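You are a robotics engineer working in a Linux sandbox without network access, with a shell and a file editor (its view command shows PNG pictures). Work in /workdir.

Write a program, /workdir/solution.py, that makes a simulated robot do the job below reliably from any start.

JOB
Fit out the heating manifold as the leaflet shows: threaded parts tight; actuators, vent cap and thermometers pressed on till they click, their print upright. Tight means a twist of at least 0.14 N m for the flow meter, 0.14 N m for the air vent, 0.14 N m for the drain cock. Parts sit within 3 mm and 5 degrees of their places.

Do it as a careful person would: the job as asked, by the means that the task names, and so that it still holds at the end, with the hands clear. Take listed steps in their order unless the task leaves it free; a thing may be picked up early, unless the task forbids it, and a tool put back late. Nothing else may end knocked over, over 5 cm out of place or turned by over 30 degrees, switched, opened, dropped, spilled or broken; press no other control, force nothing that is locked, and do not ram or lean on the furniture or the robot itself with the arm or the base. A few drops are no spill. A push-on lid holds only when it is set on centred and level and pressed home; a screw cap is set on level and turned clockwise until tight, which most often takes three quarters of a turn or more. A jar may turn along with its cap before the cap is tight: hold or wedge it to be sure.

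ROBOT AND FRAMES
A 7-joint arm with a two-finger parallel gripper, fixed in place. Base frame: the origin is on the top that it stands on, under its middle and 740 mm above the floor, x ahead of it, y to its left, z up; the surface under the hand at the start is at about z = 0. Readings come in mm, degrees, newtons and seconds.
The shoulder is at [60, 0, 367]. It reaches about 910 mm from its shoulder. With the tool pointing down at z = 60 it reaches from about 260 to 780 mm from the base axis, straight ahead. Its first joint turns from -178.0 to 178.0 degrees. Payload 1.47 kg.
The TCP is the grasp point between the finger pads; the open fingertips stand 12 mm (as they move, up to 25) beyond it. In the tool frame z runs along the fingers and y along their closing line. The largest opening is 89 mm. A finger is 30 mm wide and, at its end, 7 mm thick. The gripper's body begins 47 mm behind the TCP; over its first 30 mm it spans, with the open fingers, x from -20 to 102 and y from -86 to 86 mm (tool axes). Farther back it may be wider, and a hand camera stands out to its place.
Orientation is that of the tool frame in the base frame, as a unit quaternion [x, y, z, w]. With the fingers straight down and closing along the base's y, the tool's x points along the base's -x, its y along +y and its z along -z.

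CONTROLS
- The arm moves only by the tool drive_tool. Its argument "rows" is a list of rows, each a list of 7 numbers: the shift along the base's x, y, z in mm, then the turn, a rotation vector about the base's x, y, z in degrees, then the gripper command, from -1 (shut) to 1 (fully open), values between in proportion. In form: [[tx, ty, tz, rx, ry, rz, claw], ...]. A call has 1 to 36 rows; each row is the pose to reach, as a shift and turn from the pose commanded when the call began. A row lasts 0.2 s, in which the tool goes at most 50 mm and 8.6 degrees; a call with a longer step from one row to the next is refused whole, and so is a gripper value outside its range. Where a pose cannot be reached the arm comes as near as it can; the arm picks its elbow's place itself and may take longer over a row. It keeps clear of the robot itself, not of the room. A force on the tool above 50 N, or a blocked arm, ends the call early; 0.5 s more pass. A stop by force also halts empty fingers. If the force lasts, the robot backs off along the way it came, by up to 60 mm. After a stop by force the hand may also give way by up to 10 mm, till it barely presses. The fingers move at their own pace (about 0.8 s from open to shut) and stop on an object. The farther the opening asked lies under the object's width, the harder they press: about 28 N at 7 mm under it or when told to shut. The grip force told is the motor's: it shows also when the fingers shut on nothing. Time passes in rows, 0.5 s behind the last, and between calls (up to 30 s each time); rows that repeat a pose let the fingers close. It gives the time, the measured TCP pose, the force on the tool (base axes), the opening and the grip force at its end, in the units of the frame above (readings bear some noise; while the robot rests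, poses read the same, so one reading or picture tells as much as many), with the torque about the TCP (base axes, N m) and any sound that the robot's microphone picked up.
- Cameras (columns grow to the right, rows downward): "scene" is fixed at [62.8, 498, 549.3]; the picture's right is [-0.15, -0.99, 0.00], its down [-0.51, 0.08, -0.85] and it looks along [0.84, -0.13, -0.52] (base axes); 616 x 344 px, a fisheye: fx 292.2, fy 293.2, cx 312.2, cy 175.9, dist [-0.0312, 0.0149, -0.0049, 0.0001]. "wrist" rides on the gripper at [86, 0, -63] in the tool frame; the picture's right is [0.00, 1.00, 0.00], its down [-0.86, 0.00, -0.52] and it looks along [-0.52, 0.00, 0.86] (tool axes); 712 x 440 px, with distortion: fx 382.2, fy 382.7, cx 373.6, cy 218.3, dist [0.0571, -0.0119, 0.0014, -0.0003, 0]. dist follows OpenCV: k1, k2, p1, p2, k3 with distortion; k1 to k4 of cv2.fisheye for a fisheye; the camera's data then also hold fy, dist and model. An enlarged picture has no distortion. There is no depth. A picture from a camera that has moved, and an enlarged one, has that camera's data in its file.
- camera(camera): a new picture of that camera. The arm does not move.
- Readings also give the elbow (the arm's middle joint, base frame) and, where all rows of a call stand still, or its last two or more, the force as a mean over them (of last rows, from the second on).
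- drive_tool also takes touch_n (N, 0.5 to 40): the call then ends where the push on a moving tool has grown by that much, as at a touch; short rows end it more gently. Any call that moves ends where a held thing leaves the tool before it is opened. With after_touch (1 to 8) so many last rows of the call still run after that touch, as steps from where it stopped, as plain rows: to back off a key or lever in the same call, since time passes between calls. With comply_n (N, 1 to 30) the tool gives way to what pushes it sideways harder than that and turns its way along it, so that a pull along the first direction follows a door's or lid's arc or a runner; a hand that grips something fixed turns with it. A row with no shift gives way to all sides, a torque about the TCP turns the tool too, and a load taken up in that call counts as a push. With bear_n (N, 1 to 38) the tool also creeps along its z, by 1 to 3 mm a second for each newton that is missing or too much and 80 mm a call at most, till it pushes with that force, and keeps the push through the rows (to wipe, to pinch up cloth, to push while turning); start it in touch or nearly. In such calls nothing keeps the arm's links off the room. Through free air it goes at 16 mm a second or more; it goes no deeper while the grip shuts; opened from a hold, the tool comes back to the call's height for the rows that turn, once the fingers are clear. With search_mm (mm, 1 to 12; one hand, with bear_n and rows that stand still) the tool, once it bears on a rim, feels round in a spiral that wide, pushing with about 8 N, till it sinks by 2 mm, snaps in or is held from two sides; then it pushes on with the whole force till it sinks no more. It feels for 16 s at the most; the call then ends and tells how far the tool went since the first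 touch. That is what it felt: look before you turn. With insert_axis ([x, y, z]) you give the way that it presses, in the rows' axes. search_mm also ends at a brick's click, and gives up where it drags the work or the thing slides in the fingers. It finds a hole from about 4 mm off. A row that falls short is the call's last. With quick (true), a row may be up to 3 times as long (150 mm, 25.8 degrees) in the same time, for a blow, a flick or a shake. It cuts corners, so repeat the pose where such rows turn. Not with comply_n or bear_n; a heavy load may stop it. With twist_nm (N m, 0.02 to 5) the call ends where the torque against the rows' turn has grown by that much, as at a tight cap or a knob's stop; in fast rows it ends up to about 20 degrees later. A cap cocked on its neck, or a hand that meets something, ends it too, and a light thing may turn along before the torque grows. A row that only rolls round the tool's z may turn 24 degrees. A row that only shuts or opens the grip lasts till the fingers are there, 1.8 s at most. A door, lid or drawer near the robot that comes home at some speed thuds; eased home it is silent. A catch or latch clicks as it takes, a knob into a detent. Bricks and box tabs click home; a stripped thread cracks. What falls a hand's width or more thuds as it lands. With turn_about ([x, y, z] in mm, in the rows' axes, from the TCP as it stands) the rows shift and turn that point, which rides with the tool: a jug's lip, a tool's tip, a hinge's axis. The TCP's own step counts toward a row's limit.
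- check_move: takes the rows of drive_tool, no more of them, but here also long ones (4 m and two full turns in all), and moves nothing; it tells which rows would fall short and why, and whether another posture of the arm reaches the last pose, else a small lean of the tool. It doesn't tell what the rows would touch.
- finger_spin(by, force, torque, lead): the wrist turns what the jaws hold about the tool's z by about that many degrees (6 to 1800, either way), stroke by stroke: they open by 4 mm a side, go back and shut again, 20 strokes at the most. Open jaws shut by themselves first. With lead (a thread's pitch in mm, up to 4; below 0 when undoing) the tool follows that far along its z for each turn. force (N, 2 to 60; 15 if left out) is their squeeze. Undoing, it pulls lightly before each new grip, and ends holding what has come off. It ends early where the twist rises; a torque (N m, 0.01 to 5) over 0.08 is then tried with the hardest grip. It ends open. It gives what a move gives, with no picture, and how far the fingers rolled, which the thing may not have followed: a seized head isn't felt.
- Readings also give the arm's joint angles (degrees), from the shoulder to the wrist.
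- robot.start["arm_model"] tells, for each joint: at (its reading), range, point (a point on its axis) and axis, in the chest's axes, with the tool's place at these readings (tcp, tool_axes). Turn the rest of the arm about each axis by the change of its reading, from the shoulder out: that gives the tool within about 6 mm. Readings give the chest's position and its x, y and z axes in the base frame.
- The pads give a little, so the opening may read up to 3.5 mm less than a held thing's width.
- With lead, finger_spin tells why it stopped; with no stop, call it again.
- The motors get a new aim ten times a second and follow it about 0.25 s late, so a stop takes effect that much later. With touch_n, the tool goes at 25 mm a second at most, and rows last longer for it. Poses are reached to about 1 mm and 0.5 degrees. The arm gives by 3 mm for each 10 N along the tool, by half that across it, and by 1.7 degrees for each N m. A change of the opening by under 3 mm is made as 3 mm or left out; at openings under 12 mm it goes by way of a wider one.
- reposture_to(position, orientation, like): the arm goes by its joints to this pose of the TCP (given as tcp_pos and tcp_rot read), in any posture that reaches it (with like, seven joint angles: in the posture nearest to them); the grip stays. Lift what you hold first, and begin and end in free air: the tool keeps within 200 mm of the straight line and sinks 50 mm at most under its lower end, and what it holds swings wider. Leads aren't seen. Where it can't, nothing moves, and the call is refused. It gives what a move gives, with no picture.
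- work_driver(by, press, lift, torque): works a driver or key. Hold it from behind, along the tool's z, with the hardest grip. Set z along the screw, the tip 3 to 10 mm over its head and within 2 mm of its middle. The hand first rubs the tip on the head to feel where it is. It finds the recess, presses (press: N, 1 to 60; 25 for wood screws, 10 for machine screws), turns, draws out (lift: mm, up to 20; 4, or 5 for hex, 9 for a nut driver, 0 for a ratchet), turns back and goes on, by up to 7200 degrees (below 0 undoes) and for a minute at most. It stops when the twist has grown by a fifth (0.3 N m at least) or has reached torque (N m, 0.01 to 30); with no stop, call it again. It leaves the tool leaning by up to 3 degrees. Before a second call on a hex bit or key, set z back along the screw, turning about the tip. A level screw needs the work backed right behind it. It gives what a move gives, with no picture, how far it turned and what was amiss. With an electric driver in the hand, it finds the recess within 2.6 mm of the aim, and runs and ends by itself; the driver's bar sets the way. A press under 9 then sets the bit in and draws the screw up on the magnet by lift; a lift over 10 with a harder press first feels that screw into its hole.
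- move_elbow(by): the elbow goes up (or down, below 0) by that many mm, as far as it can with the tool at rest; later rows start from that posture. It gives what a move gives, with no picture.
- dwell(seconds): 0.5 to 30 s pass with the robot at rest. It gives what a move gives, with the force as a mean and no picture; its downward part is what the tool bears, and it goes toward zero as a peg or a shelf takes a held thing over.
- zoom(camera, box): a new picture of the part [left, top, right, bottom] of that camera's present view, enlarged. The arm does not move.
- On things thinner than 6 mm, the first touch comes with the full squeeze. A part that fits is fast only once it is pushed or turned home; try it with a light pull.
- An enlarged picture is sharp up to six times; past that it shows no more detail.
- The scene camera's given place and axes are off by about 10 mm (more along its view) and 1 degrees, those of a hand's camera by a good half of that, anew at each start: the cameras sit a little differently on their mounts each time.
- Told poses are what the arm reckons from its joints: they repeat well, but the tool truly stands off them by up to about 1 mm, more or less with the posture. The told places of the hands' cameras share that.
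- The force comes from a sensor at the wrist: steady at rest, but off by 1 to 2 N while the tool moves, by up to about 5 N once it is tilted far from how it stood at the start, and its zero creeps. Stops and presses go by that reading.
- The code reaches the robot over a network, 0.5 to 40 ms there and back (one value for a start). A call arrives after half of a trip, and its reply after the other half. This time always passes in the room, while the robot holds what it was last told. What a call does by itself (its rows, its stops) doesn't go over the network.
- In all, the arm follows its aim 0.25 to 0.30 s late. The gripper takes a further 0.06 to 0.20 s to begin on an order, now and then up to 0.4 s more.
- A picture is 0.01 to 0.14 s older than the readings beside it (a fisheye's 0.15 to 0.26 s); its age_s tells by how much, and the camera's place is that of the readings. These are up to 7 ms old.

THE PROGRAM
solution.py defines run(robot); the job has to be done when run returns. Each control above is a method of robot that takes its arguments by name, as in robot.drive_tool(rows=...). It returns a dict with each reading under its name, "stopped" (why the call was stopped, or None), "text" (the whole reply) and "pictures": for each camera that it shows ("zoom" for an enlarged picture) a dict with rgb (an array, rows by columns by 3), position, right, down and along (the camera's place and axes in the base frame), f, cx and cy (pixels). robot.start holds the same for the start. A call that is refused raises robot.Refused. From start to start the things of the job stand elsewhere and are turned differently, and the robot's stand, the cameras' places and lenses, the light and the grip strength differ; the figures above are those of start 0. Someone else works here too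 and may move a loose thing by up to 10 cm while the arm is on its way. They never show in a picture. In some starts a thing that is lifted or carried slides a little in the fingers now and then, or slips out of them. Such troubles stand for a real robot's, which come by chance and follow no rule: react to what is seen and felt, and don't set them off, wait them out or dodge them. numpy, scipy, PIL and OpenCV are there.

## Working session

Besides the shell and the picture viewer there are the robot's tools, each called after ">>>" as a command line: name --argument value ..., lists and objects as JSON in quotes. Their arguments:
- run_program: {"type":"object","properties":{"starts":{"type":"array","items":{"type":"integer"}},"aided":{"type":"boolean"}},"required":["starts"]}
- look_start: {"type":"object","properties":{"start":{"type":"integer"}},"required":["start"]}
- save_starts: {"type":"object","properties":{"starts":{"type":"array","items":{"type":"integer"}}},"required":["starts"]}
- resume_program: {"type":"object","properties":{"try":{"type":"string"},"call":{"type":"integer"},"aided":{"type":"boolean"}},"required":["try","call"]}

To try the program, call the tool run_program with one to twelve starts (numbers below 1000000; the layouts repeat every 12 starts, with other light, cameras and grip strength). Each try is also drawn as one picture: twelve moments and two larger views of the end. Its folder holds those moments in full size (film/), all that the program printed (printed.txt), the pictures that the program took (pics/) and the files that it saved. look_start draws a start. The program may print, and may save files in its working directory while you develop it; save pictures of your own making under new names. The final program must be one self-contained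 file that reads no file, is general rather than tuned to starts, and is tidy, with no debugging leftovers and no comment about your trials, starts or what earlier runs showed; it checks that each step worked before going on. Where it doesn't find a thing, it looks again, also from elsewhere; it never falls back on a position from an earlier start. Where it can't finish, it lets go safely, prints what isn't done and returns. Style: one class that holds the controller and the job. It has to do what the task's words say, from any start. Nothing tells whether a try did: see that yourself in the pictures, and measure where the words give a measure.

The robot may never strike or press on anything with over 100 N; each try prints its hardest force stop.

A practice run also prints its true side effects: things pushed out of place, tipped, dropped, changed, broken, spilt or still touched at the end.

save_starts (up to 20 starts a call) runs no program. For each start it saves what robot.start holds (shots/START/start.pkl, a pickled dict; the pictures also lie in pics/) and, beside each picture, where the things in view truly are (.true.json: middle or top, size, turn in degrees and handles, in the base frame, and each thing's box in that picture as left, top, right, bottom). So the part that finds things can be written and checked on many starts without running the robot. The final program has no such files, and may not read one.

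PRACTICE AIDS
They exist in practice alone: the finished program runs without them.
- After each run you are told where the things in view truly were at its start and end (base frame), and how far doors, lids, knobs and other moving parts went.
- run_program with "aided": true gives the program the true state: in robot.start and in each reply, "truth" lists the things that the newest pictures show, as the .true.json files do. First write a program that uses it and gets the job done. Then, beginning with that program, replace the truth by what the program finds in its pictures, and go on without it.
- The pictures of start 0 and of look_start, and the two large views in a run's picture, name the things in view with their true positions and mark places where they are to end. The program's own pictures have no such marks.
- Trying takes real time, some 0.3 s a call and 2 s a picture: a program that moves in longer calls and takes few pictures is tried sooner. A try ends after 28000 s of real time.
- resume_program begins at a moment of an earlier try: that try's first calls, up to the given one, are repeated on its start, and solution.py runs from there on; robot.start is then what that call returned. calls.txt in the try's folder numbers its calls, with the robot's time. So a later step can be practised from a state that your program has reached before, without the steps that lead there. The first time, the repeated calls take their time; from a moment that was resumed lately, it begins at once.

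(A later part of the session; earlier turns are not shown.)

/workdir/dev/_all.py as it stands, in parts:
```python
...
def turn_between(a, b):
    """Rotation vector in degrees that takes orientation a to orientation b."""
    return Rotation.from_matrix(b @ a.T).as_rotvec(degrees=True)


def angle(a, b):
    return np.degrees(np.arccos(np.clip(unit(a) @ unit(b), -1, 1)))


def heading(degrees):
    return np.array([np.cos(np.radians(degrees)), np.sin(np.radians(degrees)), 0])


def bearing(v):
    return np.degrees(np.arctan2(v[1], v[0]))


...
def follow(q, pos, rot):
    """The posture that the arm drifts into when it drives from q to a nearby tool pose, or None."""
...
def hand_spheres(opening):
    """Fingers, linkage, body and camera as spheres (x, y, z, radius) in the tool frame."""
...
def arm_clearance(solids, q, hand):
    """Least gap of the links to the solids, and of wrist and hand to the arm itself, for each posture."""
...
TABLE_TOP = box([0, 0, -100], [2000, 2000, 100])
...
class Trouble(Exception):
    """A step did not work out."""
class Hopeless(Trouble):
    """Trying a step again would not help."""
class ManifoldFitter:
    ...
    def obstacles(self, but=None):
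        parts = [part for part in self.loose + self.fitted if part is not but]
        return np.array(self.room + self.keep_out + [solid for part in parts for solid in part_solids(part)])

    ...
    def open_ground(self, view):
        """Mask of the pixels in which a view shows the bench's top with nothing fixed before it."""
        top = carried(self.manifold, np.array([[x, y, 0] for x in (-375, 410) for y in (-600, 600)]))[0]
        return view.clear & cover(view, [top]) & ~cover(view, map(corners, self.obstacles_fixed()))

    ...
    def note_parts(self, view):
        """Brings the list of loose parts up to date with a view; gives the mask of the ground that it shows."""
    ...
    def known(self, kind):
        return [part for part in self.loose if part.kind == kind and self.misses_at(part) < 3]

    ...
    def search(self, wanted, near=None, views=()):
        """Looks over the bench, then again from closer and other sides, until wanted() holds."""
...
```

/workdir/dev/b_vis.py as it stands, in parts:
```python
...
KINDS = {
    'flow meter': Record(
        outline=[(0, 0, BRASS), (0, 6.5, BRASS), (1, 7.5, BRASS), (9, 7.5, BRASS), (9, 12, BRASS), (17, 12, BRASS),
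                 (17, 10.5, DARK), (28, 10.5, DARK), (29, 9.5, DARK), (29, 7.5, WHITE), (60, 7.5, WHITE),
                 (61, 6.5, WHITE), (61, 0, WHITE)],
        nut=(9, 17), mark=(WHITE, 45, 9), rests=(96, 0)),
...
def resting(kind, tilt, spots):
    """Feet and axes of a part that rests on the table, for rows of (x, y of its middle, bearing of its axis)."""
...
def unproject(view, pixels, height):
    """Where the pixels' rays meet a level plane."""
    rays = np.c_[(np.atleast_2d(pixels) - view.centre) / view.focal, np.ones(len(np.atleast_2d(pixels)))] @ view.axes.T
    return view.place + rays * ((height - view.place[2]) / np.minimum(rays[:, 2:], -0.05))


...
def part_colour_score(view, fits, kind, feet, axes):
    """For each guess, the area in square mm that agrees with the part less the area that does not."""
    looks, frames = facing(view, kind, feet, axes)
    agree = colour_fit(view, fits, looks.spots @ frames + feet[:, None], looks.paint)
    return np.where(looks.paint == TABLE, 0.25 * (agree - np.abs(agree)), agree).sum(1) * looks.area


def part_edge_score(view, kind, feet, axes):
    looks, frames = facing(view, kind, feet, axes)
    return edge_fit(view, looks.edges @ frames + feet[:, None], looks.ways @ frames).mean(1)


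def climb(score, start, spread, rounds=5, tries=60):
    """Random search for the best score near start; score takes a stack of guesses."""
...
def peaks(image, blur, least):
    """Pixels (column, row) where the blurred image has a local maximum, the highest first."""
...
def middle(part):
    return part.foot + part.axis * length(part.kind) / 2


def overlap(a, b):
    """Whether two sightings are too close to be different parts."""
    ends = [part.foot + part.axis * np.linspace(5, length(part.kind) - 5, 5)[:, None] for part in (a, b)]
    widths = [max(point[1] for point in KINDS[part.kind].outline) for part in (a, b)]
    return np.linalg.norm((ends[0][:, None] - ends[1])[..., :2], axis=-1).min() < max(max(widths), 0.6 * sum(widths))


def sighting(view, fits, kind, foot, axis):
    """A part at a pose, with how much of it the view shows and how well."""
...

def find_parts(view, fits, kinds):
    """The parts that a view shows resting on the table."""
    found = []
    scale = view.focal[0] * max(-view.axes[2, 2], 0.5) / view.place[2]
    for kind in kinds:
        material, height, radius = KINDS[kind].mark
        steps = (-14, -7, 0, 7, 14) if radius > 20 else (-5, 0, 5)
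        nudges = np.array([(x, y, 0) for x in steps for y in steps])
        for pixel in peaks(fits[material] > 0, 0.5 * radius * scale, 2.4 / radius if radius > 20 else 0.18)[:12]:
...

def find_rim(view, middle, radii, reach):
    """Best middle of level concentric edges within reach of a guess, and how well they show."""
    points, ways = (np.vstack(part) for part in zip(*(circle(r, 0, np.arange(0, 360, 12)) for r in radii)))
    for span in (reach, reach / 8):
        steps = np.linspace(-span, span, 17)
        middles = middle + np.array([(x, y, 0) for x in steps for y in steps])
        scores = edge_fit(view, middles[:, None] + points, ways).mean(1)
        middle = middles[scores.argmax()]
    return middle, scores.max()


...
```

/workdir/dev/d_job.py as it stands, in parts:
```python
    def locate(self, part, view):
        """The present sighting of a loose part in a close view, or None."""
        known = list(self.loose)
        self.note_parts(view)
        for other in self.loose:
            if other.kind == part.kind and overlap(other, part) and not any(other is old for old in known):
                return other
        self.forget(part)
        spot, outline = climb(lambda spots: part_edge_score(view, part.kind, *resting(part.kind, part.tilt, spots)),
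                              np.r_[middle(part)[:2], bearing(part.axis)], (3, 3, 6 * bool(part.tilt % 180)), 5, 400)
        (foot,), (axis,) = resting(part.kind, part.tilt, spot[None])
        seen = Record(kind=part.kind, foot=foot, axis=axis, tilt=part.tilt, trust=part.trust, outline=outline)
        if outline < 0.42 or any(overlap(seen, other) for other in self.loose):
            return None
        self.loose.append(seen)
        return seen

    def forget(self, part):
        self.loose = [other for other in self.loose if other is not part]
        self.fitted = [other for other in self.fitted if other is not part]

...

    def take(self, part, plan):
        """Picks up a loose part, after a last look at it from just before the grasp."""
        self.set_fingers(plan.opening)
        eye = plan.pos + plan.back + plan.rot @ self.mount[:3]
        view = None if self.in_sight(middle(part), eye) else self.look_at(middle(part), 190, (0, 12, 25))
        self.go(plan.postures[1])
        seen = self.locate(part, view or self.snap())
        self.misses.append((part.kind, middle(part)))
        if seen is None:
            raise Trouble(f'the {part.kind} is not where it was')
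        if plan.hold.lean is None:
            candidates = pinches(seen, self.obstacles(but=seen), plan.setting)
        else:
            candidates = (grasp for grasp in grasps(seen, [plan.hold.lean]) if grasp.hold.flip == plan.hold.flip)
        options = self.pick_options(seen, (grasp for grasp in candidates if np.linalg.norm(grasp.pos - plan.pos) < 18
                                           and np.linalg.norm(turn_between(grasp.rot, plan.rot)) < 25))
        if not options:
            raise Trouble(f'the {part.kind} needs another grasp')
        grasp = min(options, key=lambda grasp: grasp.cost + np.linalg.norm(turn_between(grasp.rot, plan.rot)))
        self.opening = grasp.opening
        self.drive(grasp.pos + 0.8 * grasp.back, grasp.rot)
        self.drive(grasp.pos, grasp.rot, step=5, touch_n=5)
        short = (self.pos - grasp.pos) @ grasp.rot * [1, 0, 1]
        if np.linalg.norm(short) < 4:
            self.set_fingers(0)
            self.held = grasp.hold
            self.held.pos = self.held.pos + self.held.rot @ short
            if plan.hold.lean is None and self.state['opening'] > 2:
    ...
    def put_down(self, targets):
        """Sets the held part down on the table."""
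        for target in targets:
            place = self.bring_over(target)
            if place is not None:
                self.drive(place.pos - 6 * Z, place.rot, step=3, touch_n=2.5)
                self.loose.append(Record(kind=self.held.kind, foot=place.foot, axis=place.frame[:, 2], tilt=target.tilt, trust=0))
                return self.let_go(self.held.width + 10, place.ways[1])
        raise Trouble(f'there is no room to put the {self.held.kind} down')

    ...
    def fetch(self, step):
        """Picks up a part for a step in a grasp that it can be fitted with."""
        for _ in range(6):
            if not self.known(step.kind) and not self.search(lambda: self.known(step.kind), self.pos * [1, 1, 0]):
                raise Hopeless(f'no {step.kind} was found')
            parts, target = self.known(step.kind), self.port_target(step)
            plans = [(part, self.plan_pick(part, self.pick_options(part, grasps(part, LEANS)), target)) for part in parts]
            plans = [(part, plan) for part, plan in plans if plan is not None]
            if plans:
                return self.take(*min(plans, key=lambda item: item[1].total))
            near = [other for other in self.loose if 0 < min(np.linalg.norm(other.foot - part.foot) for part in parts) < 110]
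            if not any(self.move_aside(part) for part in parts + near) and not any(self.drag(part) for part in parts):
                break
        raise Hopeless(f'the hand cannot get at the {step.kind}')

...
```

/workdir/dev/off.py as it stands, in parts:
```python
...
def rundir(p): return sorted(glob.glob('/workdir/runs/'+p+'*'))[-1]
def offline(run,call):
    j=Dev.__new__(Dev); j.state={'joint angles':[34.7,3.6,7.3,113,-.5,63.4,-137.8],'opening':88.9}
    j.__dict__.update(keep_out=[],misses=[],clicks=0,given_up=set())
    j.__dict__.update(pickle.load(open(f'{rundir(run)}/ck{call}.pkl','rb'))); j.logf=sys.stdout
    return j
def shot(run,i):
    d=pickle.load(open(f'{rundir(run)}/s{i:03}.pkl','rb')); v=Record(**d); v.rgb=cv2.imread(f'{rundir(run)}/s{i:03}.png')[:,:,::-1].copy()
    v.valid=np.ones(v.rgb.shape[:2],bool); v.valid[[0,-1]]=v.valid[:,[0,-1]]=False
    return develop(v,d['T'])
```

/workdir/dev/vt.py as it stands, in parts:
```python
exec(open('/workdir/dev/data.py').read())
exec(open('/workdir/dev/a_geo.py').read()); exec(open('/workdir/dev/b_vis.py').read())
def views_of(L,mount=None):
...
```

```bash
cd /workdir && ls runs | tail -5 && cat tr lg dev/off.py dev/holds.py dev/sh.py && grep -n "TAKE\|SEEN\|TROUBLE" runs/028_start5/log.txt | grep -A2 -i "vent" | cut -c1-200 | head -50
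```

```text
025_start11
026_start11
027_start11
028_start11
028_start5
#!/bin/bash
# tr RUN [n]: the lines before each trouble
d=$(ls -d /workdir/runs/$1* | tail -1)
./lg $1 | grep -B${2:-8} -A0 "^TROUBLE" | cut -c1-${3:-170}
#!/bin/bash
# lg RUN [from] [to]: compact log
d=$(ls -d /workdir/runs/$1* | tail -1)
python3 - "$d/log.txt" "${2:-0}" "${3:-99999}" <<'P'
import sys,re
on=int(sys.argv[2])==0
for l in open(sys.argv[1]):
    m=re.match(r'(\d+) ',l)
    if m: on=int(sys.argv[2])<=int(m[1])<=int(sys.argv[3])
    if " shot " in l: continue
    l=re.sub(r"stops so far: . the hardest at \d+ N|stops so far: ., the hardest at \d+ N|T \[[^\]]*\]|g \d+.\d \|","",l)
    l=re.sub(r"size: \[[^\]]*\]|.size.: \[[^\]]*\],","",l)
    if not on or ('repos' in l and l.rstrip().endswith('|')): continue
    l=re.sub(r"mean force: \[[^\]]*\]",'',l); l=re.sub(r"'insert_axis': \[[^\]]*\], ",'',l); l=re.sub(r"the commanded pose now.*?got",'',l)
    l=l.replace("'",'').replace('.0,',',').replace('.0]',']').replace(', ',' ').replace('-0 ','0 ').replace('last: ','').replace('the force on the tool changed by as much as was asked','touch')
    print(re.sub(' +',' ',l.rstrip())[:int(330)])
P
import sys,os; sys.path.insert(0,'/workdir/dev'); from tile import tile
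_src=''.join(open(f'/workdir/dev/{f}.py').read() for f in ('a_geo','b_vis','b_grip','c_job','d_job','z_dev')); open('/workdir/dev/_all.py','w').write(_src)
exec(compile(_src,'/workdir/dev/_all.py','exec'))
import glob
def rundir(p): return sorted(glob.glob('/workdir/runs/'+p+'*'))[-1]
def offline(run,call):
    j=Dev.__new__(Dev); j.state={'joint angles':[34.7,3.6,7.3,113,-.5,63.4,-137.8],'opening':88.9}
    j.__dict__.update(keep_out=[],misses=[],clicks=0,given_up=set())
    j.__dict__.update(pickle.load(open(f'{rundir(run)}/ck{call}.pkl','rb'))); j.logf=sys.stdout
    return j
def shot(run,i):
    d=pickle.load(open(f'{rundir(run)}/s{i:03}.pkl','rb')); v=Record(**d); v.rgb=cv2.imread(f'{rundir(run)}/s{i:03}.png')[:,:,::-1].copy()
    v.valid=np.ones(v.rgb.shape[:2],bool); v.valid[[0,-1]]=v.valid[:,[0,-1]]=False
    return develop(v,d['T'])
import sys,re,glob,numpy as np
np.set_printoptions(precision=1,suppress=True,linewidth=200)
for pat in sys.argv[1:]:
  for d in sorted(glob.glob('/workdir/runs/'+pat+'*')):
    L=open(d+'/log.txt').read().split('\n'); print(d[-12:]); take=''; shot=0
    for i,l in enumerate(L):
        if l.startswith('TAKE'): take=re.sub(r'\[.*\] ','',l[5:]).split(' cost')[0]
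        if ' shot ' in l: shot=l.split()[-1]
        if 'HOLD' in l:
            v=[np.array(x.split(),float) for x in re.findall(r'\[([^\]]*)\]',l)]
            t=[x for x in L[i-3:i] if 'TRUE' in x]
            if t:
                T=eval(t[-1].split('TRUE')[1]); c=np.array(T['centre'])
                print(f'{shot:>3} {take[-24:]:24} true-guess',c-v[0],'tilt',T['tilt'],'true-fit',c-v[1],'slide',v[3],l.split()[-1])
            else: print(f'{shot:>3} {take[-24:]:24} no truth slide',v[3],l.split()[-1])
import sys,cv2; sys.path.insert(0,'/workdir/dev'); from tile import tile
import glob
d=sorted(glob.glob('/workdir/runs/'+sys.argv[1]+'*'))[-1]; idx=eval(sys.argv[2]); 
tile([cv2.imread(f'{d}/s{i:03}.png') for i in idx],int(sys.argv[3]),'/workdir/v/a.png',float(sys.argv[4]),[str(i) for i in idx],rgb=False)
33:TAKE air vent [481.5 111.5  16.9] [9.  4.3 0.3] lean None None cost 30
41:   SEEN None
49:TAKE air vent [482.  111.4  16.9] [9.  4.3 0.3] lean None None cost 31
55:   SEEN (array([481.7, 111. ,  16.9]), np.float64(0.39))
71:TAKE flow meter [590.5 320.4  10.5] [-7.6  6.4 -1. ] lean 45 0 cost 21
--
589:TAKE air vent [378.6 314.3  16.9] [-10.   -0.8   0.3] lean 55 0 cost 8
595:   SEEN (array([378.1, 314. ,  16.9]), np.float64(0.51))
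659:TAKE vent cap [527.6 372.9   7. ] [ 0.  0. 10.] lean 0 0 cost 8
665:   SEEN (array([528.7, 373. ,   7. ]), np.float64(0.71))
690:TAKE valve insert [ 324.6 -261.8   14.5] [ 0.  0. 10.] lean 0 0 cost 10
```

```bash
cd /workdir && grep -n "TAKE\|SEEN\|TROUBLE\|TRUE\|shot" runs/028_start11/log.txt | grep -A5 -i "TAKE air vent" | cut -c1-200 | head -50; sed -n 36,42p runs/028_start5/log.txt | cut -c1-200
```

```text
488:TAKE air vent [420.6 472.2  16.9] [-1.6  9.9  0.3] lean 75 0 cost 11
496:   TRUE {'centre': [420.0, 473.0, 17.0], 'size': [35.0, 35.0, 63.0], 'yaw': 1.0, 'tilt': 88, 'foot_top_z': [-5.0, 38.0]}
497:430 shot 69
498:   SEEN (array([419.2, 479.1,  16.9]), np.float64(0.21))
499:TROUBLE the air vent needs another grasp
503:TAKE air vent [419.2 479.1  16.9] [ 1.8 -9.8  0.3] lean 75 0 cost 11
508:   TRUE {'centre': [420.0, 473.0, 17.0], 'size': [35.0, 35.0, 63.0], 'yaw': 1.0, 'tilt': 88, 'foot_top_z': [-5.0, 38.0]}
509:436 shot 70
510:   SEEN (array([420.1, 472.3,  16.9]), np.float64(0.45))
511:TROUBLE the air vent needs another grasp
515:TAKE air vent [420.1 472.3  16.9] [-1.8  9.8  0.3] lean 75 0 cost 11
520:   TRUE {'centre': [420.0, 473.0, 17.0], 'size': [35.0, 35.0, 63.0], 'yaw': 1.0, 'tilt': 88, 'foot_top_z': [-5.0, 38.0]}
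521:442 shot 71
522:   SEEN (array([420.2, 473.1,  16.9]), np.float64(0.46))
532:   TRUE {'centre': [314.0, 81.0, 114.0], 'size': [35.0, 35.0, 63.0], 'yaw': -64.0, 'tilt': 1, 'foot_top_z': [82.0, 145.0]}
533:452 shot 72
33 t=65 repos {} p [480.7 150.8 110.7] F [0.3, 0.2, 0.3] T [-0.02, 0.04, -0.01] w 76.0 g 0.2 |  
   TRUE {'centre': [483.0, 111.0, 17.0], 'size': [35.0, 35.0, 63.0], 'yaw': 125.0, 'tilt': 88, 'foot_top_z': [-4.0, 38.0]}
34 shot 15
35 t=68 repos {} p [480.1 132.6 164.3] F [0.3, 0.0, 0.0] T [-0.01, 0.05, -0.01] w 76.0 g 0.0 |  
36 t=69 repos {} p [482.6 109.7 101.6] F [-0.1, 0.2, -0.1] T [-0.03, 0.0, 0.01] w 76.0 g 0.1 |  
   SEEN None
RECOVER
```

```bash
cd /workdir && python3 dev/sh.py 028_start11 "[69,70,71,72]" 2 0.9
```

```text
(no output)
```

View /workdir/v/a.png

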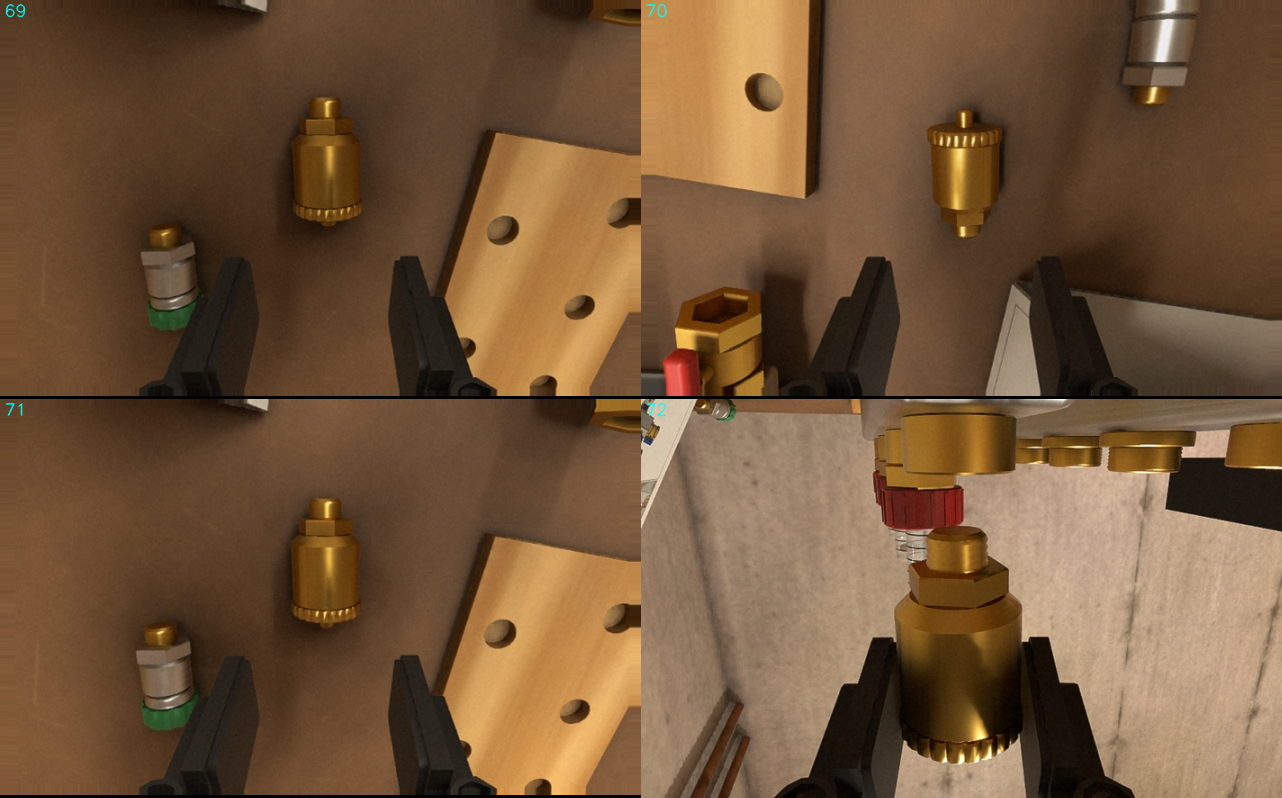

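```bash
cd /workdir && python3 - <<'P'
import re
s=open('dev/b_vis.py').read()
old=s[s.index("def find_parts(view, fits, kinds):"):s.index("def find_rim(")]
new='''def settle(view, fits, kind, tilt, spot, spread):
    """A sighting of a resting part at the spot near a guess where its edges fit the view best."""
    spot, outline = climb(lambda spots: part_edge_score(view, kind, *resting(kind, tilt, spots)),
                          spot, spread * np.array([1, 1, 3 * bool(tilt % 180)]), 4 + (spread > 1), int(60 * spread ** 1.7))
    (foot,), (axis,) = resting(kind, tilt, spot[None])
    part = sighting(view, fits, kind, foot, axis)
    part.tilt, part.outline = tilt, outline
    part.worth = part.score * (outline + 0.1) ** 2 * (1 if tilt == KINDS[kind].rests[0] else 0.7)
    return part


def parts_at(view, fits, kind, tilt, pixel):
    """Sightings of a part that rests with a tilt and has its mark near a pixel."""
    def score(spots):
        return part_colour_score(view, fits, kind, *resting(kind, tilt, spots))

    _, height, radius = KINDS[kind].mark
    steps = (-14, -7, 0, 7, 14) if radius > 20 else (-5, 0, 5)
    guesses = []
    for way in range(0, 360, 30) if tilt % 180 else [0]:
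        (foot,), (axis,) = resting(kind, tilt, np.array([[0.0, 0, way]]))
        mark = foot + axis * height
        spots = np.r_[(unproject(view, pixel, mark[2])[0] - mark)[:2], way] + [(x, y, 0) for x in steps for y in steps]
        scores = score(spots)
        guesses.append((scores.max(), spots[scores.argmax()]))
    guesses.sort(key=lambda guess: -guess[0])
    other_way = [guess for guess in guesses if angle(heading(guess[1][2]), heading(guesses[0][1][2])) > 100]
    for best, spot in guesses[:1] + other_way[:1]:
        if best > min(-60, guesses[0][0]) and (spot is guesses[0][1] or best > 0.6 * guesses[0][0]):
            spot = climb(score, spot, (3, 3, 10 * bool(tilt % 180)), 4, 40)[0]
            (foot,), (axis,) = resting(kind, tilt, spot[None])
            part = sighting(view, fits, kind, foot, axis)
            if part.match > 0.1 and part.shown > 0.45 and part.score > 30:
                yield settle(view, fits, kind, tilt, spot, 0.9)


def find_parts(view, fits, kinds):
    """The parts that a view shows resting on the table."""
    found = []
    scale = view.focal[0] * max(-view.axes[2, 2], 0.5) / view.place[2]
    for kind in kinds:
        material, _, radius = KINDS[kind].mark
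        for pixel in peaks(fits[material] > 0, 0.5 * radius * scale, 2.4 / radius if radius > 20 else 0.18)[:12]:
            for tilt in KINDS[kind].rests:
                found += parts_at(view, fits, kind, tilt, pixel)
    kept = []
    for part in sorted(found, key=lambda part: -part.worth):
        if part.outline > 0.12 and not any(overlap(part, other) for other in kept):
            kept.append(part)
    return [part for part in kept if part.match > 0.25 and part.apart > 0.2 and part.shown > 0.6
            and part.outline > (0.15 if part.kind == 'air vent' else 0.33)]


'''
new=new.replace("if best > min(-60, guesses[0][0]) and (spot is guesses[0][1] or best > 0.6 * guesses[0][0]):","if best > -60 and best >= min(guesses[0][0], 0.6 * guesses[0][0]):")
s=s.replace(old,new); open('dev/b_vis.py','w').write(s)
s=open('dev/d_job.py').read()
old=s[s.index("    def locate(self"):s.index("    def forget(self")]
new='''    def locate(self, part, view):
        """The present sighting of a loose part in a close view, or None."""
        self.forget(part)
        fits = view.fits * self.note_parts(view)
        again = settle(view, fits, part.kind, part.tilt, np.r_[middle(part)[:2], bearing(part.axis)], 3)
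        again.trust = part.trust
        rivals = [other for other in self.loose if overlap(other, again)]
        if again.outline + 0.25 * np.clip(again.match, 0, 0.6) > 0.42 and all(other.outline < again.outline - 0.08 for other in rivals):
            self.loose = [other for other in self.loose if not overlap(other, again)] + [again]
        return next((other for other in self.loose if other.kind == part.kind and overlap(other, part)), None)

'''
s=s.replace(old,new)
s=s.replace('''        if not options:
            raise Trouble(f'the {part.kind} needs another grasp')
        grasp = min(options, key=lambda grasp: grasp.cost + np.linalg.norm(turn_between(grasp.rot, plan.rot)))
''','''        options.sort(key=lambda grasp: grasp.cost + np.linalg.norm(turn_between(grasp.rot, plan.rot)))
        grasp = next((grasp for grasp in options if self.within_drive(grasp, seen)), None)
        if grasp is None:
            raise Trouble(f'the {part.kind} needs another grasp')
''')
s=s.replace('''    def take(self, part, plan):''','''    def within_drive(self, grasp, part):
        """Whether the arm can drive into a grasp and out of it from its present posture."""
        way, hand = [self.joints], hand_spheres(grasp.opening)
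        for shift in (0.8 * grasp.back, 0 * Z, grasp.ways[1]):
            way.append(follow(way[-1], grasp.pos + shift, grasp.rot))
            if way[-1] is None:
                return False
        return arm_clearance(np.vstack([self.obstacles(part), TABLE_TOP]), np.array(way[1:]), hand[hand[:, 3] > 10]).min() > 3

    def take(self, part, plan):''')
s=s.replace('''            if not self.known(step.kind) and not self.search(lambda: self.known(step.kind), self.pos * [1, 1, 0]):
                raise Hopeless(f'no {step.kind} was found')
''','''            if not self.known(step.kind) and not self.search(lambda: self.known(step.kind), self.pos * [1, 1, 0]):
                self.misses = []
            if not self.known(step.kind):
                raise Hopeless(f'no {step.kind} was found')
''')
s=s.replace("tilt=target.tilt, trust=0))","tilt=target.tilt, trust=0, outline=0))")
open('dev/d_job.py','w').write(s)
P
cat > /tmp/t.py <<'P'
import sys; sys.path.insert(0,'/workdir/dev')
from off import *
import time
j=offline('028_start11',sorted(int(x.split('ck')[-1][:-4]) for x in glob.glob(rundir('028_start11')+'/ck*.pkl'))[1])
for i in (69,70,71):
    v=shot('028_start11',i); t=time.time()
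    P=find_parts(v,v.fits*j.open_ground(v),list(KINDS))
    print(i,[(p.kind,middle(p).round(1),p.axis*10,round(p.outline,2),round(p.match,2)) for p in P],time.time()-t)
P
export OMP_NUM_THREADS=1; python3 /tmp/t.py; ./m e5
```

```text
69 [('air vent', array([420.4, 472.6,  16.9]), array([-1.9,  9.8,  0.3]), np.float64(0.46), np.float64(0.92))] 0.7198736667633057
70 [('air vent', array([420.2, 472.3,  16.9]), array([-1.8,  9.8,  0.3]), np.float64(0.45), np.float64(0.95))] 0.7170767784118652
71 [('air vent', array([420.2, 473.1,  16.9]), array([-1.9,  9.8,  0.3]), np.float64(0.46), np.float64(0.92))] 0.284893274307251
```

>>> run_program --starts '[0,1,2,3]' --aided true

```text
start 0: the program ran to its end; ended at 1620 s after 858 calls; force stops 1, the hardest at 82 N; side effects: none; picture: runs/029_start0/film.png
truly, at the start (base frame, mm): lock ring middle [566.0, 417.0, 7.0], turned -12.0 degrees; valve insert middle [329.0, 147.0, 15.0], turned 22.0 degrees; lock ring middle [320.0, 212.0, 7.0], turned -158.0 degrees; valve insert middle [291.0, -115.0, 15.0], turned 86.0 degrees; lock ring middle [672.0, 68.0, 7.0], turned 129.0 degrees; flow meter middle [467.0, 241.0, 11.0], turned 13.0 degrees; valve actuator middle [351.0, -157.0, 20.0], turned -147.0 degrees; flow meter middle [349.0, 351.0, 11.0], turned -56.0 degrees; flow meter middle [592.0, 62.0, 11.0], turned 97.0 degrees; valve actuator middle [325.0, -241.0, 20.0], turned -59.0 degrees; red thermometer middle [404.0, 37.0, 15.0], turned 21.0 degrees; blue thermometer middle [190.0, -308.0, 15.0], turned -145.0 degrees; air vent middle [549.0, 156.0, 17.0], turned -50.0 degrees; vent cap middle [382.0, 195.0, 7.0], turned -40.0 degrees; drain cock middle [436.0, 429.0, 14.0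], turned 170.0 degrees; meter holder middle [651.0, 247.0, 6.0], turned -135.0 degrees
truly, at the end (base frame, mm): lock ring middle [477.0, 33.0, 83.0], turned -44.0 degrees; lock ring middle [392.0, -52.0, 83.0], turned 145.0 degrees; lock ring middle [435.0, -10.0, 83.0], turned 154.0 degrees; flow meter middle [434.0, -10.0, 90.0], turned 80.0 degrees; valve actuator middle [409.0, 100.0, 89.0], turned 63.0 degrees; flow meter middle [392.0, -52.0, 90.0], turned -86.0 degrees; valve actuator middle [366.0, 58.0, 89.0], turned 105.0 degrees; flow meter middle [477.0, 33.0, 90.0], turned 122.0 degrees; valve actuator middle [324.0, 16.0, 89.0], turned 106.0 degrees; red thermometer middle [519.0, 75.0, 73.0], turned -134.0 degrees; blue thermometer middle [451.0, 143.0, 73.0], turned -135.0 degrees; air vent middle [349.0, -95.0, 91.0], turned -175.0 degrees; vent cap middle [349.0, -95.0, 121.0], turned -73.0 degrees; drain cock middle [281.0, -27.0, 87.0], turned 80.0 degrees; leaflet middle [601.0, -191.0, 133.0], turned -135.0 degrees; meter holder middle [651.0, 247.0, 6.0], turned -135.0 degrees
17 of 17 parts fitted and checked

start 1: the program crashed; ended at 1964 s after 2443 calls; force stops 1, the hardest at 50 N; side effects: mf insert0 is still touched; picture: runs/029_start1/film.png
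truly, at the start (base frame, mm): lock ring middle [660.0, 202.0, 7.0], turned -86.0 degrees; valve insert middle [107.0, -468.0, 15.0], turned 148.0 degrees; lock ring middle [575.0, 282.0, 7.0], turned -37.0 degrees; valve insert middle [155.0, -243.0, 15.0], turned -32.0 degrees; lock ring middle [287.0, 58.0, 7.0], turned -70.0 degrees; flow meter middle [442.0, 203.0, 11.0], turned 75.0 degrees; valve actuator middle [-127.0, -200.0, 20.0], turned 145.0 degrees; flow meter middle [289.0, 272.0, 11.0], turned -77.0 degrees; valve actuator middle [215.0, -389.0, 20.0], turned -78.0 degrees; flow meter middle [328.0, 219.0, 11.0], turned 60.0 degrees; valve actuator middle [256.0, -295.0, 20.0], turned -148.0 degrees; red thermometer middle [91.0, -372.0, 15.0], turned -91.0 degrees; blue thermometer middle [-124.0, -348.0, 15.0], turned -172.0 degrees; air vent middle [388.0, 84.0, 17.0], turned 152.0 degrees; vent cap middle [448.0, -52.0, 7.0], turned -167.0 degrees; drain cock middle [194.0, 238.0, 14.0], turned -169.0 degrees
truly, at the end (base frame, mm): lock ring middle [292.0, -151.0, 83.0], turned -100.0 degrees; valve insert middle [99.0, -294.0, 101.0], turned 55.0 degrees; lock ring middle [251.0, -193.0, 83.0], turned -66.0 degrees; valve insert middle [83.0, -203.0, 10.0], turned -7.0 degrees; lock ring middle [335.0, -109.0, 83.0], turned -41.0 degrees; flow meter middle [335.0, -109.0, 90.0], turned 18.0 degrees; valve actuator middle [-127.0, -200.0, 20.0], turned 145.0 degrees; flow meter middle [250.0, -194.0, 90.0], turned 20.0 degrees; valve actuator middle [215.0, -389.0, 20.0], turned -78.0 degrees; flow meter middle [293.0, -151.0, 90.0], turned 50.0 degrees; red thermometer middle [91.0, -372.0, 15.0], turned -91.0 degrees; blue thermometer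 middle [-124.0, -348.0, 15.0], turned -172.0 degrees; air vent middle [208.0, -236.0, 91.0], turned -99.0 degrees; vent cap middle [208.0, -236.0, 121.0], turned -122.0 degrees; drain cock middle [140.0, -168.0, 87.0], turned -81.0 degrees; insert holder middle [18.0, -301.0, 8.0], turned -135.0 degrees
^^^^^^^^^^^^^^^^^^^^^^^^^^^^^^^^^^^^^^^^^^^^^^^^^^^^^^^^^^^^^^^^^^^^^^^^^^^^^^^^^^^^^^^^^^^^^^^^^^^^^^^^^^^^^^^^^^^^^^^^^^^^^^^^^^^^^^^^^^^^^^^^^^^^^^^^^^^^^^^^^^^^^^^^^^^^^^^^^^
  File "solution.py", line 1888, in log
    print(*a, file=self.logf, flush=True)
    ~~~~~^^^^^^^^^^^^^^^^^^^^^^^^^^^^^^^^
    return array2string(a, max_line_width, precision, suppress_small, ' ', "")
    return _array2string(a, options, separator, prefix)
    return f(self, *args, **kwargs)
    format_function = _get_format_function(data, **options)
    return formatdict['float']()
           ~~~~~~~~~~~~~~~~~~~^^
    'float': lambda: FloatingFormat(
                     ~~~~~~~~~~~~~~^
        data, precision, floatmode, suppress, sign, legacy=legacy),
        ^^^^^^^^^^^^^^^^^^^^^^^^^^^^^^^^^^^^^^^^^^^^^^^^^^^^^^^^^^
    self.fillFormat(data)
    ~~~~~~~~~~~~~~~^^^^^^
    max_val = np.max(abs_non_zero)
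    return _wrapreduction(a, np.maximum, 'max', axis, None, out,
                          keepdims=keepdims, initial=initial, where=where)
RecursionError: maximum recursion depth exceeded

start 2: the program ran to its end; ended at 1691 s after 1019 calls; force stops 0; side effects: none; picture: runs/029_start2/film.png
truly, at the start (base frame, mm): lock ring middle [401.0, 488.0, 7.0], turned 137.0 degrees; valve insert middle [415.0, 118.0, 15.0], turned -84.0 degrees; lock ring middle [33.0, 383.0, 7.0], turned 162.0 degrees; lock ring middle [103.0, 636.0, 7.0], turned 112.0 degrees; valve insert middle [453.0, -194.0, 15.0], turned 26.0 degrees; flow meter middle [57.0, 258.0, 11.0], turned 82.0 degrees; valve actuator middle [336.0, 22.0, 20.0], turned -51.0 degrees; flow meter middle [106.0, 359.0, 11.0], turned -78.0 degrees; valve actuator middle [332.0, -150.0, 27.0], turned -114.0 degrees; flow meter middle [69.0, 447.0, 11.0], turned -31.0 degrees; valve actuator middle [411.0, -106.0, 20.0], turned -57.0 degrees; red thermometer middle [368.0, 171.0, 15.0], turned -73.0 degrees; blue thermometer middle [228.0, -250.0, 15.0], turned 27.0 degrees; air vent middle [289.0, 718.0, 17.0], turned 61.0 degrees; drain cock middle [410.0, 384.0, 14.0], turned -97.0 degrees; leaflet middle [561.0, 202.0, 133.0], turned -88.0 degrees
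truly, at the end (base frame, mm): lock ring middle [314.0, 200.0, 83.0], turned 124.0 degrees; lock ring middle [314.0, 260.0, 83.0], turned 67.0 degrees; valve actuator middle [218.0, 260.0, 89.0], turned 128.0 degrees; flow meter middle [314.0, 260.0, 90.0], turned 137.0 degrees; valve actuator middle [218.0, 200.0, 89.0], turned -174.0 degrees; flow meter middle [314.0, 200.0, 90.0], turned 63.0 degrees; valve actuator middle [218.0, 140.0, 89.0], turned 134.0 degrees; red thermometer middle [314.0, 320.0, 73.0], turned -89.0 degrees; blue thermometer middle [218.0, 320.0, 73.0], turned -89.0 degrees; drain cock middle [218.0, 80.0, 92.0], turned -136.0 degrees; leaflet middle [561.0, 202.0, 133.0], turned -88.0 degrees; meter holder middle [286.0, 535.0, 6.0], turned -90.0 degrees
trouble: the drain cock is not tight
trouble: the drain cock is not tight
trouble: the drain cock is not tight
trouble: the drain cock is not tight
trouble: the drain cock is not tight
trouble: the drain cock is not tight
trouble: the drain cock is not tight
trouble: the drain cock is not tight
not done: drain cock at port 5: the drain cock is not tight
16 of 17 parts fitted and checked

start 3: the program crashed; ended at 2725 s after 5098 calls; force stops 0; side effects: mf insert2 is still touched; picture: runs/029_start3/film.png
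truly, at the start (base frame, mm): lock ring middle [259.0, 598.0, 7.0], turned 72.0 degrees; valve insert middle [501.0, -218.0, 15.0], turned 25.0 degrees; lock ring middle [438.0, 234.0, 7.0], turned 108.0 degrees; lock ring middle [78.0, 417.0, 7.0], turned 103.0 degrees; valve insert middle [421.0, -19.0, 15.0], turned -127.0 degrees; flow meter middle [414.0, 395.0, 11.0], turned 34.0 degrees; valve actuator middle [356.0, -145.0, 20.0], turned -174.0 degrees; flow meter middle [135.0, 606.0, 11.0], turned 60.0 degrees; valve actuator middle [389.0, 104.0, 20.0], turned -155.0 degrees; flow meter middle [261.0, 268.0, 11.0], turned -116.0 degrees; valve actuator middle [417.0, -235.0, 20.0], turned -118.0 degrees; blue thermometer middle [393.0, -357.0, 15.0], turned -64.0 degrees; air vent middle [2.0, 261.0, 17.0], turned 90.0 degrees; vent cap middle [490.0, 405.0, 7.0], turned -157.0 degrees; drain cock middle [115.0, 491.0, 14.0], turned -109.0 degrees; leaflet middle [574.0, 145.0, 133.0], turned -90.0 degrees
truly, at the end (base frame, mm): lock ring middle [314.0, 160.0, 83.0], turned 29.0 degrees; valve insert middle [278.0, 62.0, 10.0], turned 34.0 degrees; lock ring middle [314.0, 100.0, 83.0], turned 94.0 degrees; valve insert middle [218.0, 100.0, 72.0], turned 23.0 degrees; lock ring middle [314.0, 40.0, 83.0], turned 28.0 degrees; valve insert middle [219.0, 160.0, 102.0], turned -112.0 degrees; flow meter middle [314.0, 100.0, 90.0], turned 63.0 degrees; valve actuator middle [356.0, -145.0, 20.0], turned -174.0 degrees; flow meter middle [314.0, 160.0, 90.0], turned 105.0 degrees; valve actuator middle [389.0, 104.0, 20.0], turned -155.0 degrees; flow meter middle [314.0, 40.0, 90.0], turned -114.0 degrees; valve actuator middle [417.0, -235.0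, 20.0], turned -118.0 degrees; red thermometer middle [189.0, -395.0, 15.0], turned -168.0 degrees; blue thermometer middle [393.0, -357.0, 15.0], turned -64.0 degrees; air vent middle [314.0, -20.0, 91.0], turned -128.0 degrees; vent cap middle [314.0, -20.0, 121.0], turned 142.0 degrees
^^^^^^^^^^^^^^^^^^^^^^^^^^^^^^^^^^^^^^^^^^^^^^^^^^^^^^^^^^^^^^^^^^^^^^^^^^^^^^^^^^^^^^^^^^^^^^^^^^^^^^^^^^^^^^^^^^^^^^^^^^^^^^^^^^^^^^^^^^^^^^^^^^^^^^^^^^^^^^^^^^^^^^^^^^^^^^^^^^
  File "solution.py", line 1888, in log
    print(*a, file=self.logf, flush=True)
    ~~~~~^^^^^^^^^^^^^^^^^^^^^^^^^^^^^^^^
    return array2string(a, max_line_width, precision, suppress_small, ' ', "")
    return _array2string(a, options, separator, prefix)
    return f(self, *args, **kwargs)
    format_function = _get_format_function(data, **options)
    return formatdict['float']()
           ~~~~~~~~~~~~~~~~~~~^^
    'float': lambda: FloatingFormat(
                     ~~~~~~~~~~~~~~^
        data, precision, floatmode, suppress, sign, legacy=legacy),
        ^^^^^^^^^^^^^^^^^^^^^^^^^^^^^^^^^^^^^^^^^^^^^^^^^^^^^^^^^^
    self.fillFormat(data)
    ~~~~~~~~~~~~~~~^^^^^^
    max_val = np.max(abs_non_zero)
    return _wrapreduction(a, np.maximum, 'max', axis, None, out,
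                          keepdims=keepdims, initial=initial, where=where)
RecursionError: maximum recursion depth exceeded
```

```bash
cd /workdir; python3 dev/holds.py 029 | cut -c1-110; grep -h "TROUBLE" runs/029*/log.txt | sort | uniq -c
```

```text
s/029_start0
 17 red thermometer lean 0 0 true-guess [-0.1  0.4 -0.3] tilt 0 true-fit [-0.1  0.4 -1.5] slide [ 0.   0.1 -1.
 19 flow meter lean 55 0     true-guess [-0.1 -0.2 -0.6] tilt 1 true-fit [-0.5 -1.8 -0.5] slide [-1.1 -0.3  1.
 21 flow meter lean 65 1     true-guess [0.3 1.  1.6] tilt 0 true-fit [ 1.1  4.8 18.8] slide [-10.8  -0.3  14.
 23 flow meter lean 105 0    true-guess [ 0.2  0.5 -0.3] tilt 96 true-fit [1.3 0.8 8.6] slide [ 0.7 -0.5 12.9 
 25 flow meter lean 55 0     true-guess [ 0.6 -0.3 -1. ] tilt 0 true-fit [ 0.6  0.2 -0.4] slide [ 0.2 -0.2  0.
 27 lock ring lean 0 0       true-guess [ 0.3 -0.4  0. ] tilt 0 true-fit [ 0.8 -0.3 -0.3] slide [-0.5  0.1 -0.
 29 lock ring lean 0 0       true-guess [ 1.9 -0.5  0.4] tilt 0 true-fit [ 2.1 -0.3  0.1] slide [-0.2  0.2 -0.
 31 lock ring lean 0 0       true-guess [ 0.8 -0.2 -0.3] tilt 0 true-fit [1.6 0.2 0.2] slide [-0.7  0.1  0.5 -
 33 drain cock lean 75 0     true-guess [ 0.3  1.  -0.5] tilt 1 true-fit [ 0.   0.1 -0.2] slide [ 1.1  0.3 -2.
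 35 air vent lean None None  true-guess [ 0.6 -0.7 -0.7] tilt 88 true-fit [ 0.  -0.6 -0.8] slide [ 0.4 -0.2  0
 37 air vent lean 55 0       true-guess [0.  0.1 0.2] tilt 1 true-fit [ 0.4 -0.1 -0.8] slide [-0.1  0.5 -1.4 -
 39 vent cap lean 0 0        true-guess [ 1.3 -0.6  0.1] tilt 0 true-fit [ 1.6 -0.4 -0.3] slide [-0.2  0.1 -0.
 41 valve insert lean 0 0    true-guess [ 0.2 -0.2 -0.4] tilt 0 true-fit [3.2 0.6 1.6] slide [-3.8 -0.   2.   
 43 valve insert lean 0 0    true-guess [0.3 0.3 0.1] tilt 1 true-fit [-0.1  2.   0.9] slide [-1.4  0.3  0.8 -
 45 valve insert lean 0 0    true-guess [-0.1  0.6  0.2] tilt 0 true-fit [1.5 1.  0.8] slide [-1.3 -0.1  0.6 -
 47 actuator lean 75 0       true-guess [ 0.5 -0.3 -0.3] tilt 0 true-fit [ 0.9  0.4 -0.6] slide [-0.4 -0.5  0.
 49 actuator lean 75 0       true-guess [ 0.   0.4 -0.1] tilt 1 true-fit [ 0.3  2.  -1.3] slide [-1.6 -0.2  1.
 51 actuator lean 120 0      true-guess [-0.5 -0.2  0.3] tilt 91 true-fit [ 1.  -0.3  3.2] slide [-1.8 -0.3  5
 53 actuator lean 55 0       true-guess [ 0.  -0.2 -0.1] tilt 0 true-fit [-0.2  0.7  0.3] slide [-0.6  0.2  1.
 55 lue thermometer lean 0 0 true-guess [0.5 0.5 0.2] tilt 0 true-fit [ 0.   0.2 -1.3] slide [ 0.3  0.2 -1.5  
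 60 red thermometer lean 0 0 true-guess [0.3 0.2 0.6] tilt 0 true-fit [ 0.2  0.1 -0.8] slide [-0.   0.  -1.4  
s/029_start1
 15 actuator lean 90 0       true-guess [ 0.5 -0.6  0.2] tilt 90 true-fit [-0.2 -1.4  0.6] slide [-1.1  0.3  0
 17 flow meter lean 65 0     true-guess [ 0.1 -0.2 -0.8] tilt 0 true-fit [-0.5  0.4 -1.1] slide [ 0.3  0.6 -0.
 19 flow meter lean 65 1     true-guess [0.2 0.8 2. ] tilt 0 true-fit [ 5.4  5.2 11. ] slide [-6.5  0.6  9.1  
 21 flow meter lean 65 0     true-guess [ 0.8  0.3 -0.4] tilt 1 true-fit [-0.1  0.2 -1.1] slide [-0.   0.1 -1.
 23 lock ring lean 0 0       true-guess [ 0.9 -0.1 -0.4] tilt 0 true-fit [ 1.5  0.1 -0.8] slide [-0.5  0.2 -0.
 25 lock ring lean 0 0       true-guess [ 1.2 -0.2  0. ] tilt 1 true-fit [ 0.5  0.1 -1. ] slide [ 0.8  0.2 -1.
 27 lock ring lean 0 0       true-guess [1.  0.  0.8] tilt 0 true-fit [ 1.5  0.1 -0.4] slide [-0.4  0.1 -1.2 -
 29 drain cock lean 55 0     true-guess [ 0.1  0.  -0.1] tilt 0 true-fit [-1.4  5.  -1.4] slide [ 4.4 -0.  -7.
 31 air vent lean 90 0       true-guess [ 0.6  0.4 -0.3] tilt 88 true-fit [1.5 2.1 1. ] slide [-1.6 -0.7  1.3 
 33 air vent lean 45 0       true-guess [-0.4  0.8 -0.6] tilt 1 true-fit [-0.2  2.5 -1.8] slide [ 1.   0.6 -2.
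 35 vent cap lean 0 0        true-guess [ 0.7 -0.8  0.1] tilt 0 true-fit [ 1.2 -0.5  0. ] slide [-0.4  0.2 -0.
s/029_start2
 26 flow meter lean 65 1     true-guess [ 0.  -0.3  0.9] tilt 1 true-fit [-2.4  6.4 13.7] slide [-9.2 -0.5 11.
 28 flow meter lean 65 0     true-guess [ 0.5 -0.2  0.3] tilt 1 true-fit [ 0.5  0.5 -0.5] slide [-0.6  0.4 -0.
 30 flow meter lean 105 0    true-guess [ 0.2  0.8 -0.7] tilt 96 true-fit [0.2 1.3 0.6] slide [-0.2 -0.1  1.1 
 32 flow meter lean 45 0     true-guess [ 0.3  0.1 -1.2] tilt 0 true-fit [-7.5  8.9  3.4] slide [-6.7 -0.7 12.
 34 lock ring lean 0 0       true-guess [ 0.1 -0.2  0.3] tilt 0 true-fit [0.5 0.4 0.1] slide [-0.5  0.1 -0.2 -
 36 lock ring lean 0 0       true-guess [0.5 0.8 0.3] tilt 0 true-fit [0.7 1.1 0.4] slide [-0.2  0.   0.1 -0.9
 38 lock ring lean 0 0       true-guess [ 1.   0.8 -0.6] tilt 0 true-fit [ 1.1  1.  -0.4] slide [-0.2  0.1  0.
 40 drain cock lean 55 0     true-guess [-0.3  0.   0. ] tilt 1 true-fit [-0.9  0.4 -0.2] slide [ 0.9  0.  -1.
 42 air vent lean 45 1       true-guess [-1.2  0.2  1.6] tilt 2 true-fit [-0.5 -0.5 -0.2] slide [ 0.8  0.  -0.
 44 vent cap lean 0 0        true-guess [0.6 0.4 0.1] tilt 0 true-fit [ 0.5  0.4 -0.2] slide [ 0.1  0.1 -0.3 -
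 46 valve insert lean 0 0    true-guess [ 0.3 -0.1 -0.5] tilt 1 true-fit [-0.1 -1.6  0.3] slide [-1.2 -0.   0.
 48 valve insert lean 0 0    true-guess [-0.2  0.9 -0.4] tilt 1 true-fit [-0.3  2.6  0.8] slide [-1.5  0.1  1.
 50 valve insert lean 65 1   true-guess [-0.6 -1.   0.1] tilt 0 true-fit [1.4 2.7 3.9] slide [-5.6 -0.1  0.1 1
 52 actuator lean 45 0       true-guess [-0.1  0.   0.7] tilt 1 true-fit [-1.   0.7  0. ] slide [-0.3  0.5 -0.
 54 actuator lean 0 0        true-guess [0.6 0.8 0.2] tilt 0 true-fit [ 0.2  0.4 -0.2] slide [ 0.7  0.2 -0.4 -
 56 actuator lean 105 0      true-guess [ 0.7 -0.7  0.5] tilt 90 true-fit [ 0.8 -1.   0.2] slide [-0.4 -0.  -0
 58 actuator lean 55 0       true-guess [0.3 0.6 0.6] tilt 1 true-fit [-0.1  1.2  1. ] slide [-0.4 -0.   1.3  
 60 lue thermometer lean 0 0 true-guess [-0.4  0.4  0.2] tilt 0 true-fit [-0.5 -0.3 -1. ] slide [ 0.5  0.2 -1.
 65 red thermometer lean 0 0 true-guess [-0.1  0.3  0.1] tilt 0 true-fit [-0.1 -0.5 -1.3] slide [ 0.7  0.1 -1.
s/029_start3
 14 low meter lean None None true-guess [0.7 0.4 0.6] tilt 96 true-fit [2.1 1.  1. ] slide [-1.5  0.   0.7 -0.
 18 flow meter lean 55 0     true-guess [-0.1 -1.7  0.4] tilt 4 true-fit [ 0.3 -0.6  0.1] slide [ 0.6  0.2  0.
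 19 flow meter lean 55 0     true-guess [ 1.6  0.7 -0.6] tilt 96 true-fit [-0.8 -1.  -0.4] slide [-2.8 -0.  -1
 21 flow meter lean 65 0     true-guess [ 0.   0.1 -0.1] tilt 0 true-fit [ 0.  -0.5 -0.4] slide [-0.2  0.1  0.
 23 flow meter lean 75 1     true-guess [-0.1 -0.7  0.9] tilt 1 true-fit [1.8 2.9 8.7] slide [ -3.   -0.1  12.
 25 flow meter lean 105 1    true-guess [ 0.7  1.1 -0.5] tilt 96 true-fit [1.6 1.5 9.9] slide [-2.9 -0.1  3.7 
 27 flow meter lean 75 1     true-guess [ 0.5 -0.4 -0.2] tilt 1 true-fit [-1.6  6.1  6.5] slide [-6.4 -0.3  6.
 29 lock ring lean 0 0       true-guess [1.3 0.5 0.1] tilt 0 true-fit [2.6 0.7 0.9] slide [-1.1 -0.1  0.8 -2.1
 31 lock ring lean 0 0       true-guess [ 0.1  0.2 -0.1] tilt 0 true-fit [-0.8  1.1  0.6] slide [-1.2  0.   0.
 33 lock ring lean 0 0       true-guess [ 0.7 -0.6  3.7] tilt 1 true-fit [0.8 1.7 0.8] slide [-2.3 -0.2 -2.9 -
 35 drain cock lean 65 0     true-guess [-0.8  0.1 -0.7] tilt 0 true-fit [-1.   0.4 -0.4] slide [ 0.7  0.1 -0.
 37 air vent lean 90 0       true-guess [-0.6 -1.2 -0.9] tilt 88 true-fit [1.7 1.6 1.3] slide [-3.3 -0.6  2.2 
 39 air vent lean 65 0       true-guess [1.  0.9 0.6] tilt 1 true-fit [-0.2 -1.2 -0.7] slide [-1.6 -0.6  0.7 -
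 43 vent cap lean 0 0        true-guess [ 0.5 -0.2 -0.6] tilt 0 true-fit [2.1 0.1 0.2] slide [-1.4 -0.   0.8 -
 45 valve insert lean 0 0    true-guess [ 0.5 -0.9 -1.3] tilt 0 true-fit [-0.4 -3.5  0.5] slide [-2.4 -0.1  1.
 47 valve insert lean 0 0    true-guess [ 1.1  0.2 -0.3] tilt 1 true-fit [2.8 0.  0.2] slide [-1.2 -0.1  0.4 -
     16 TROUBLE the drain cock is not tight
      1 TROUBLE the fingers did not get round the vent cap
      1 TROUBLE the flow meter did not go in
      1 TROUBLE the flow meter slipped out of the fingers
      4 TROUBLE the valve insert did not go home
      4 TROUBLE the valve insert stands too high
      1 TROUBLE the vent cap is not where it was
```

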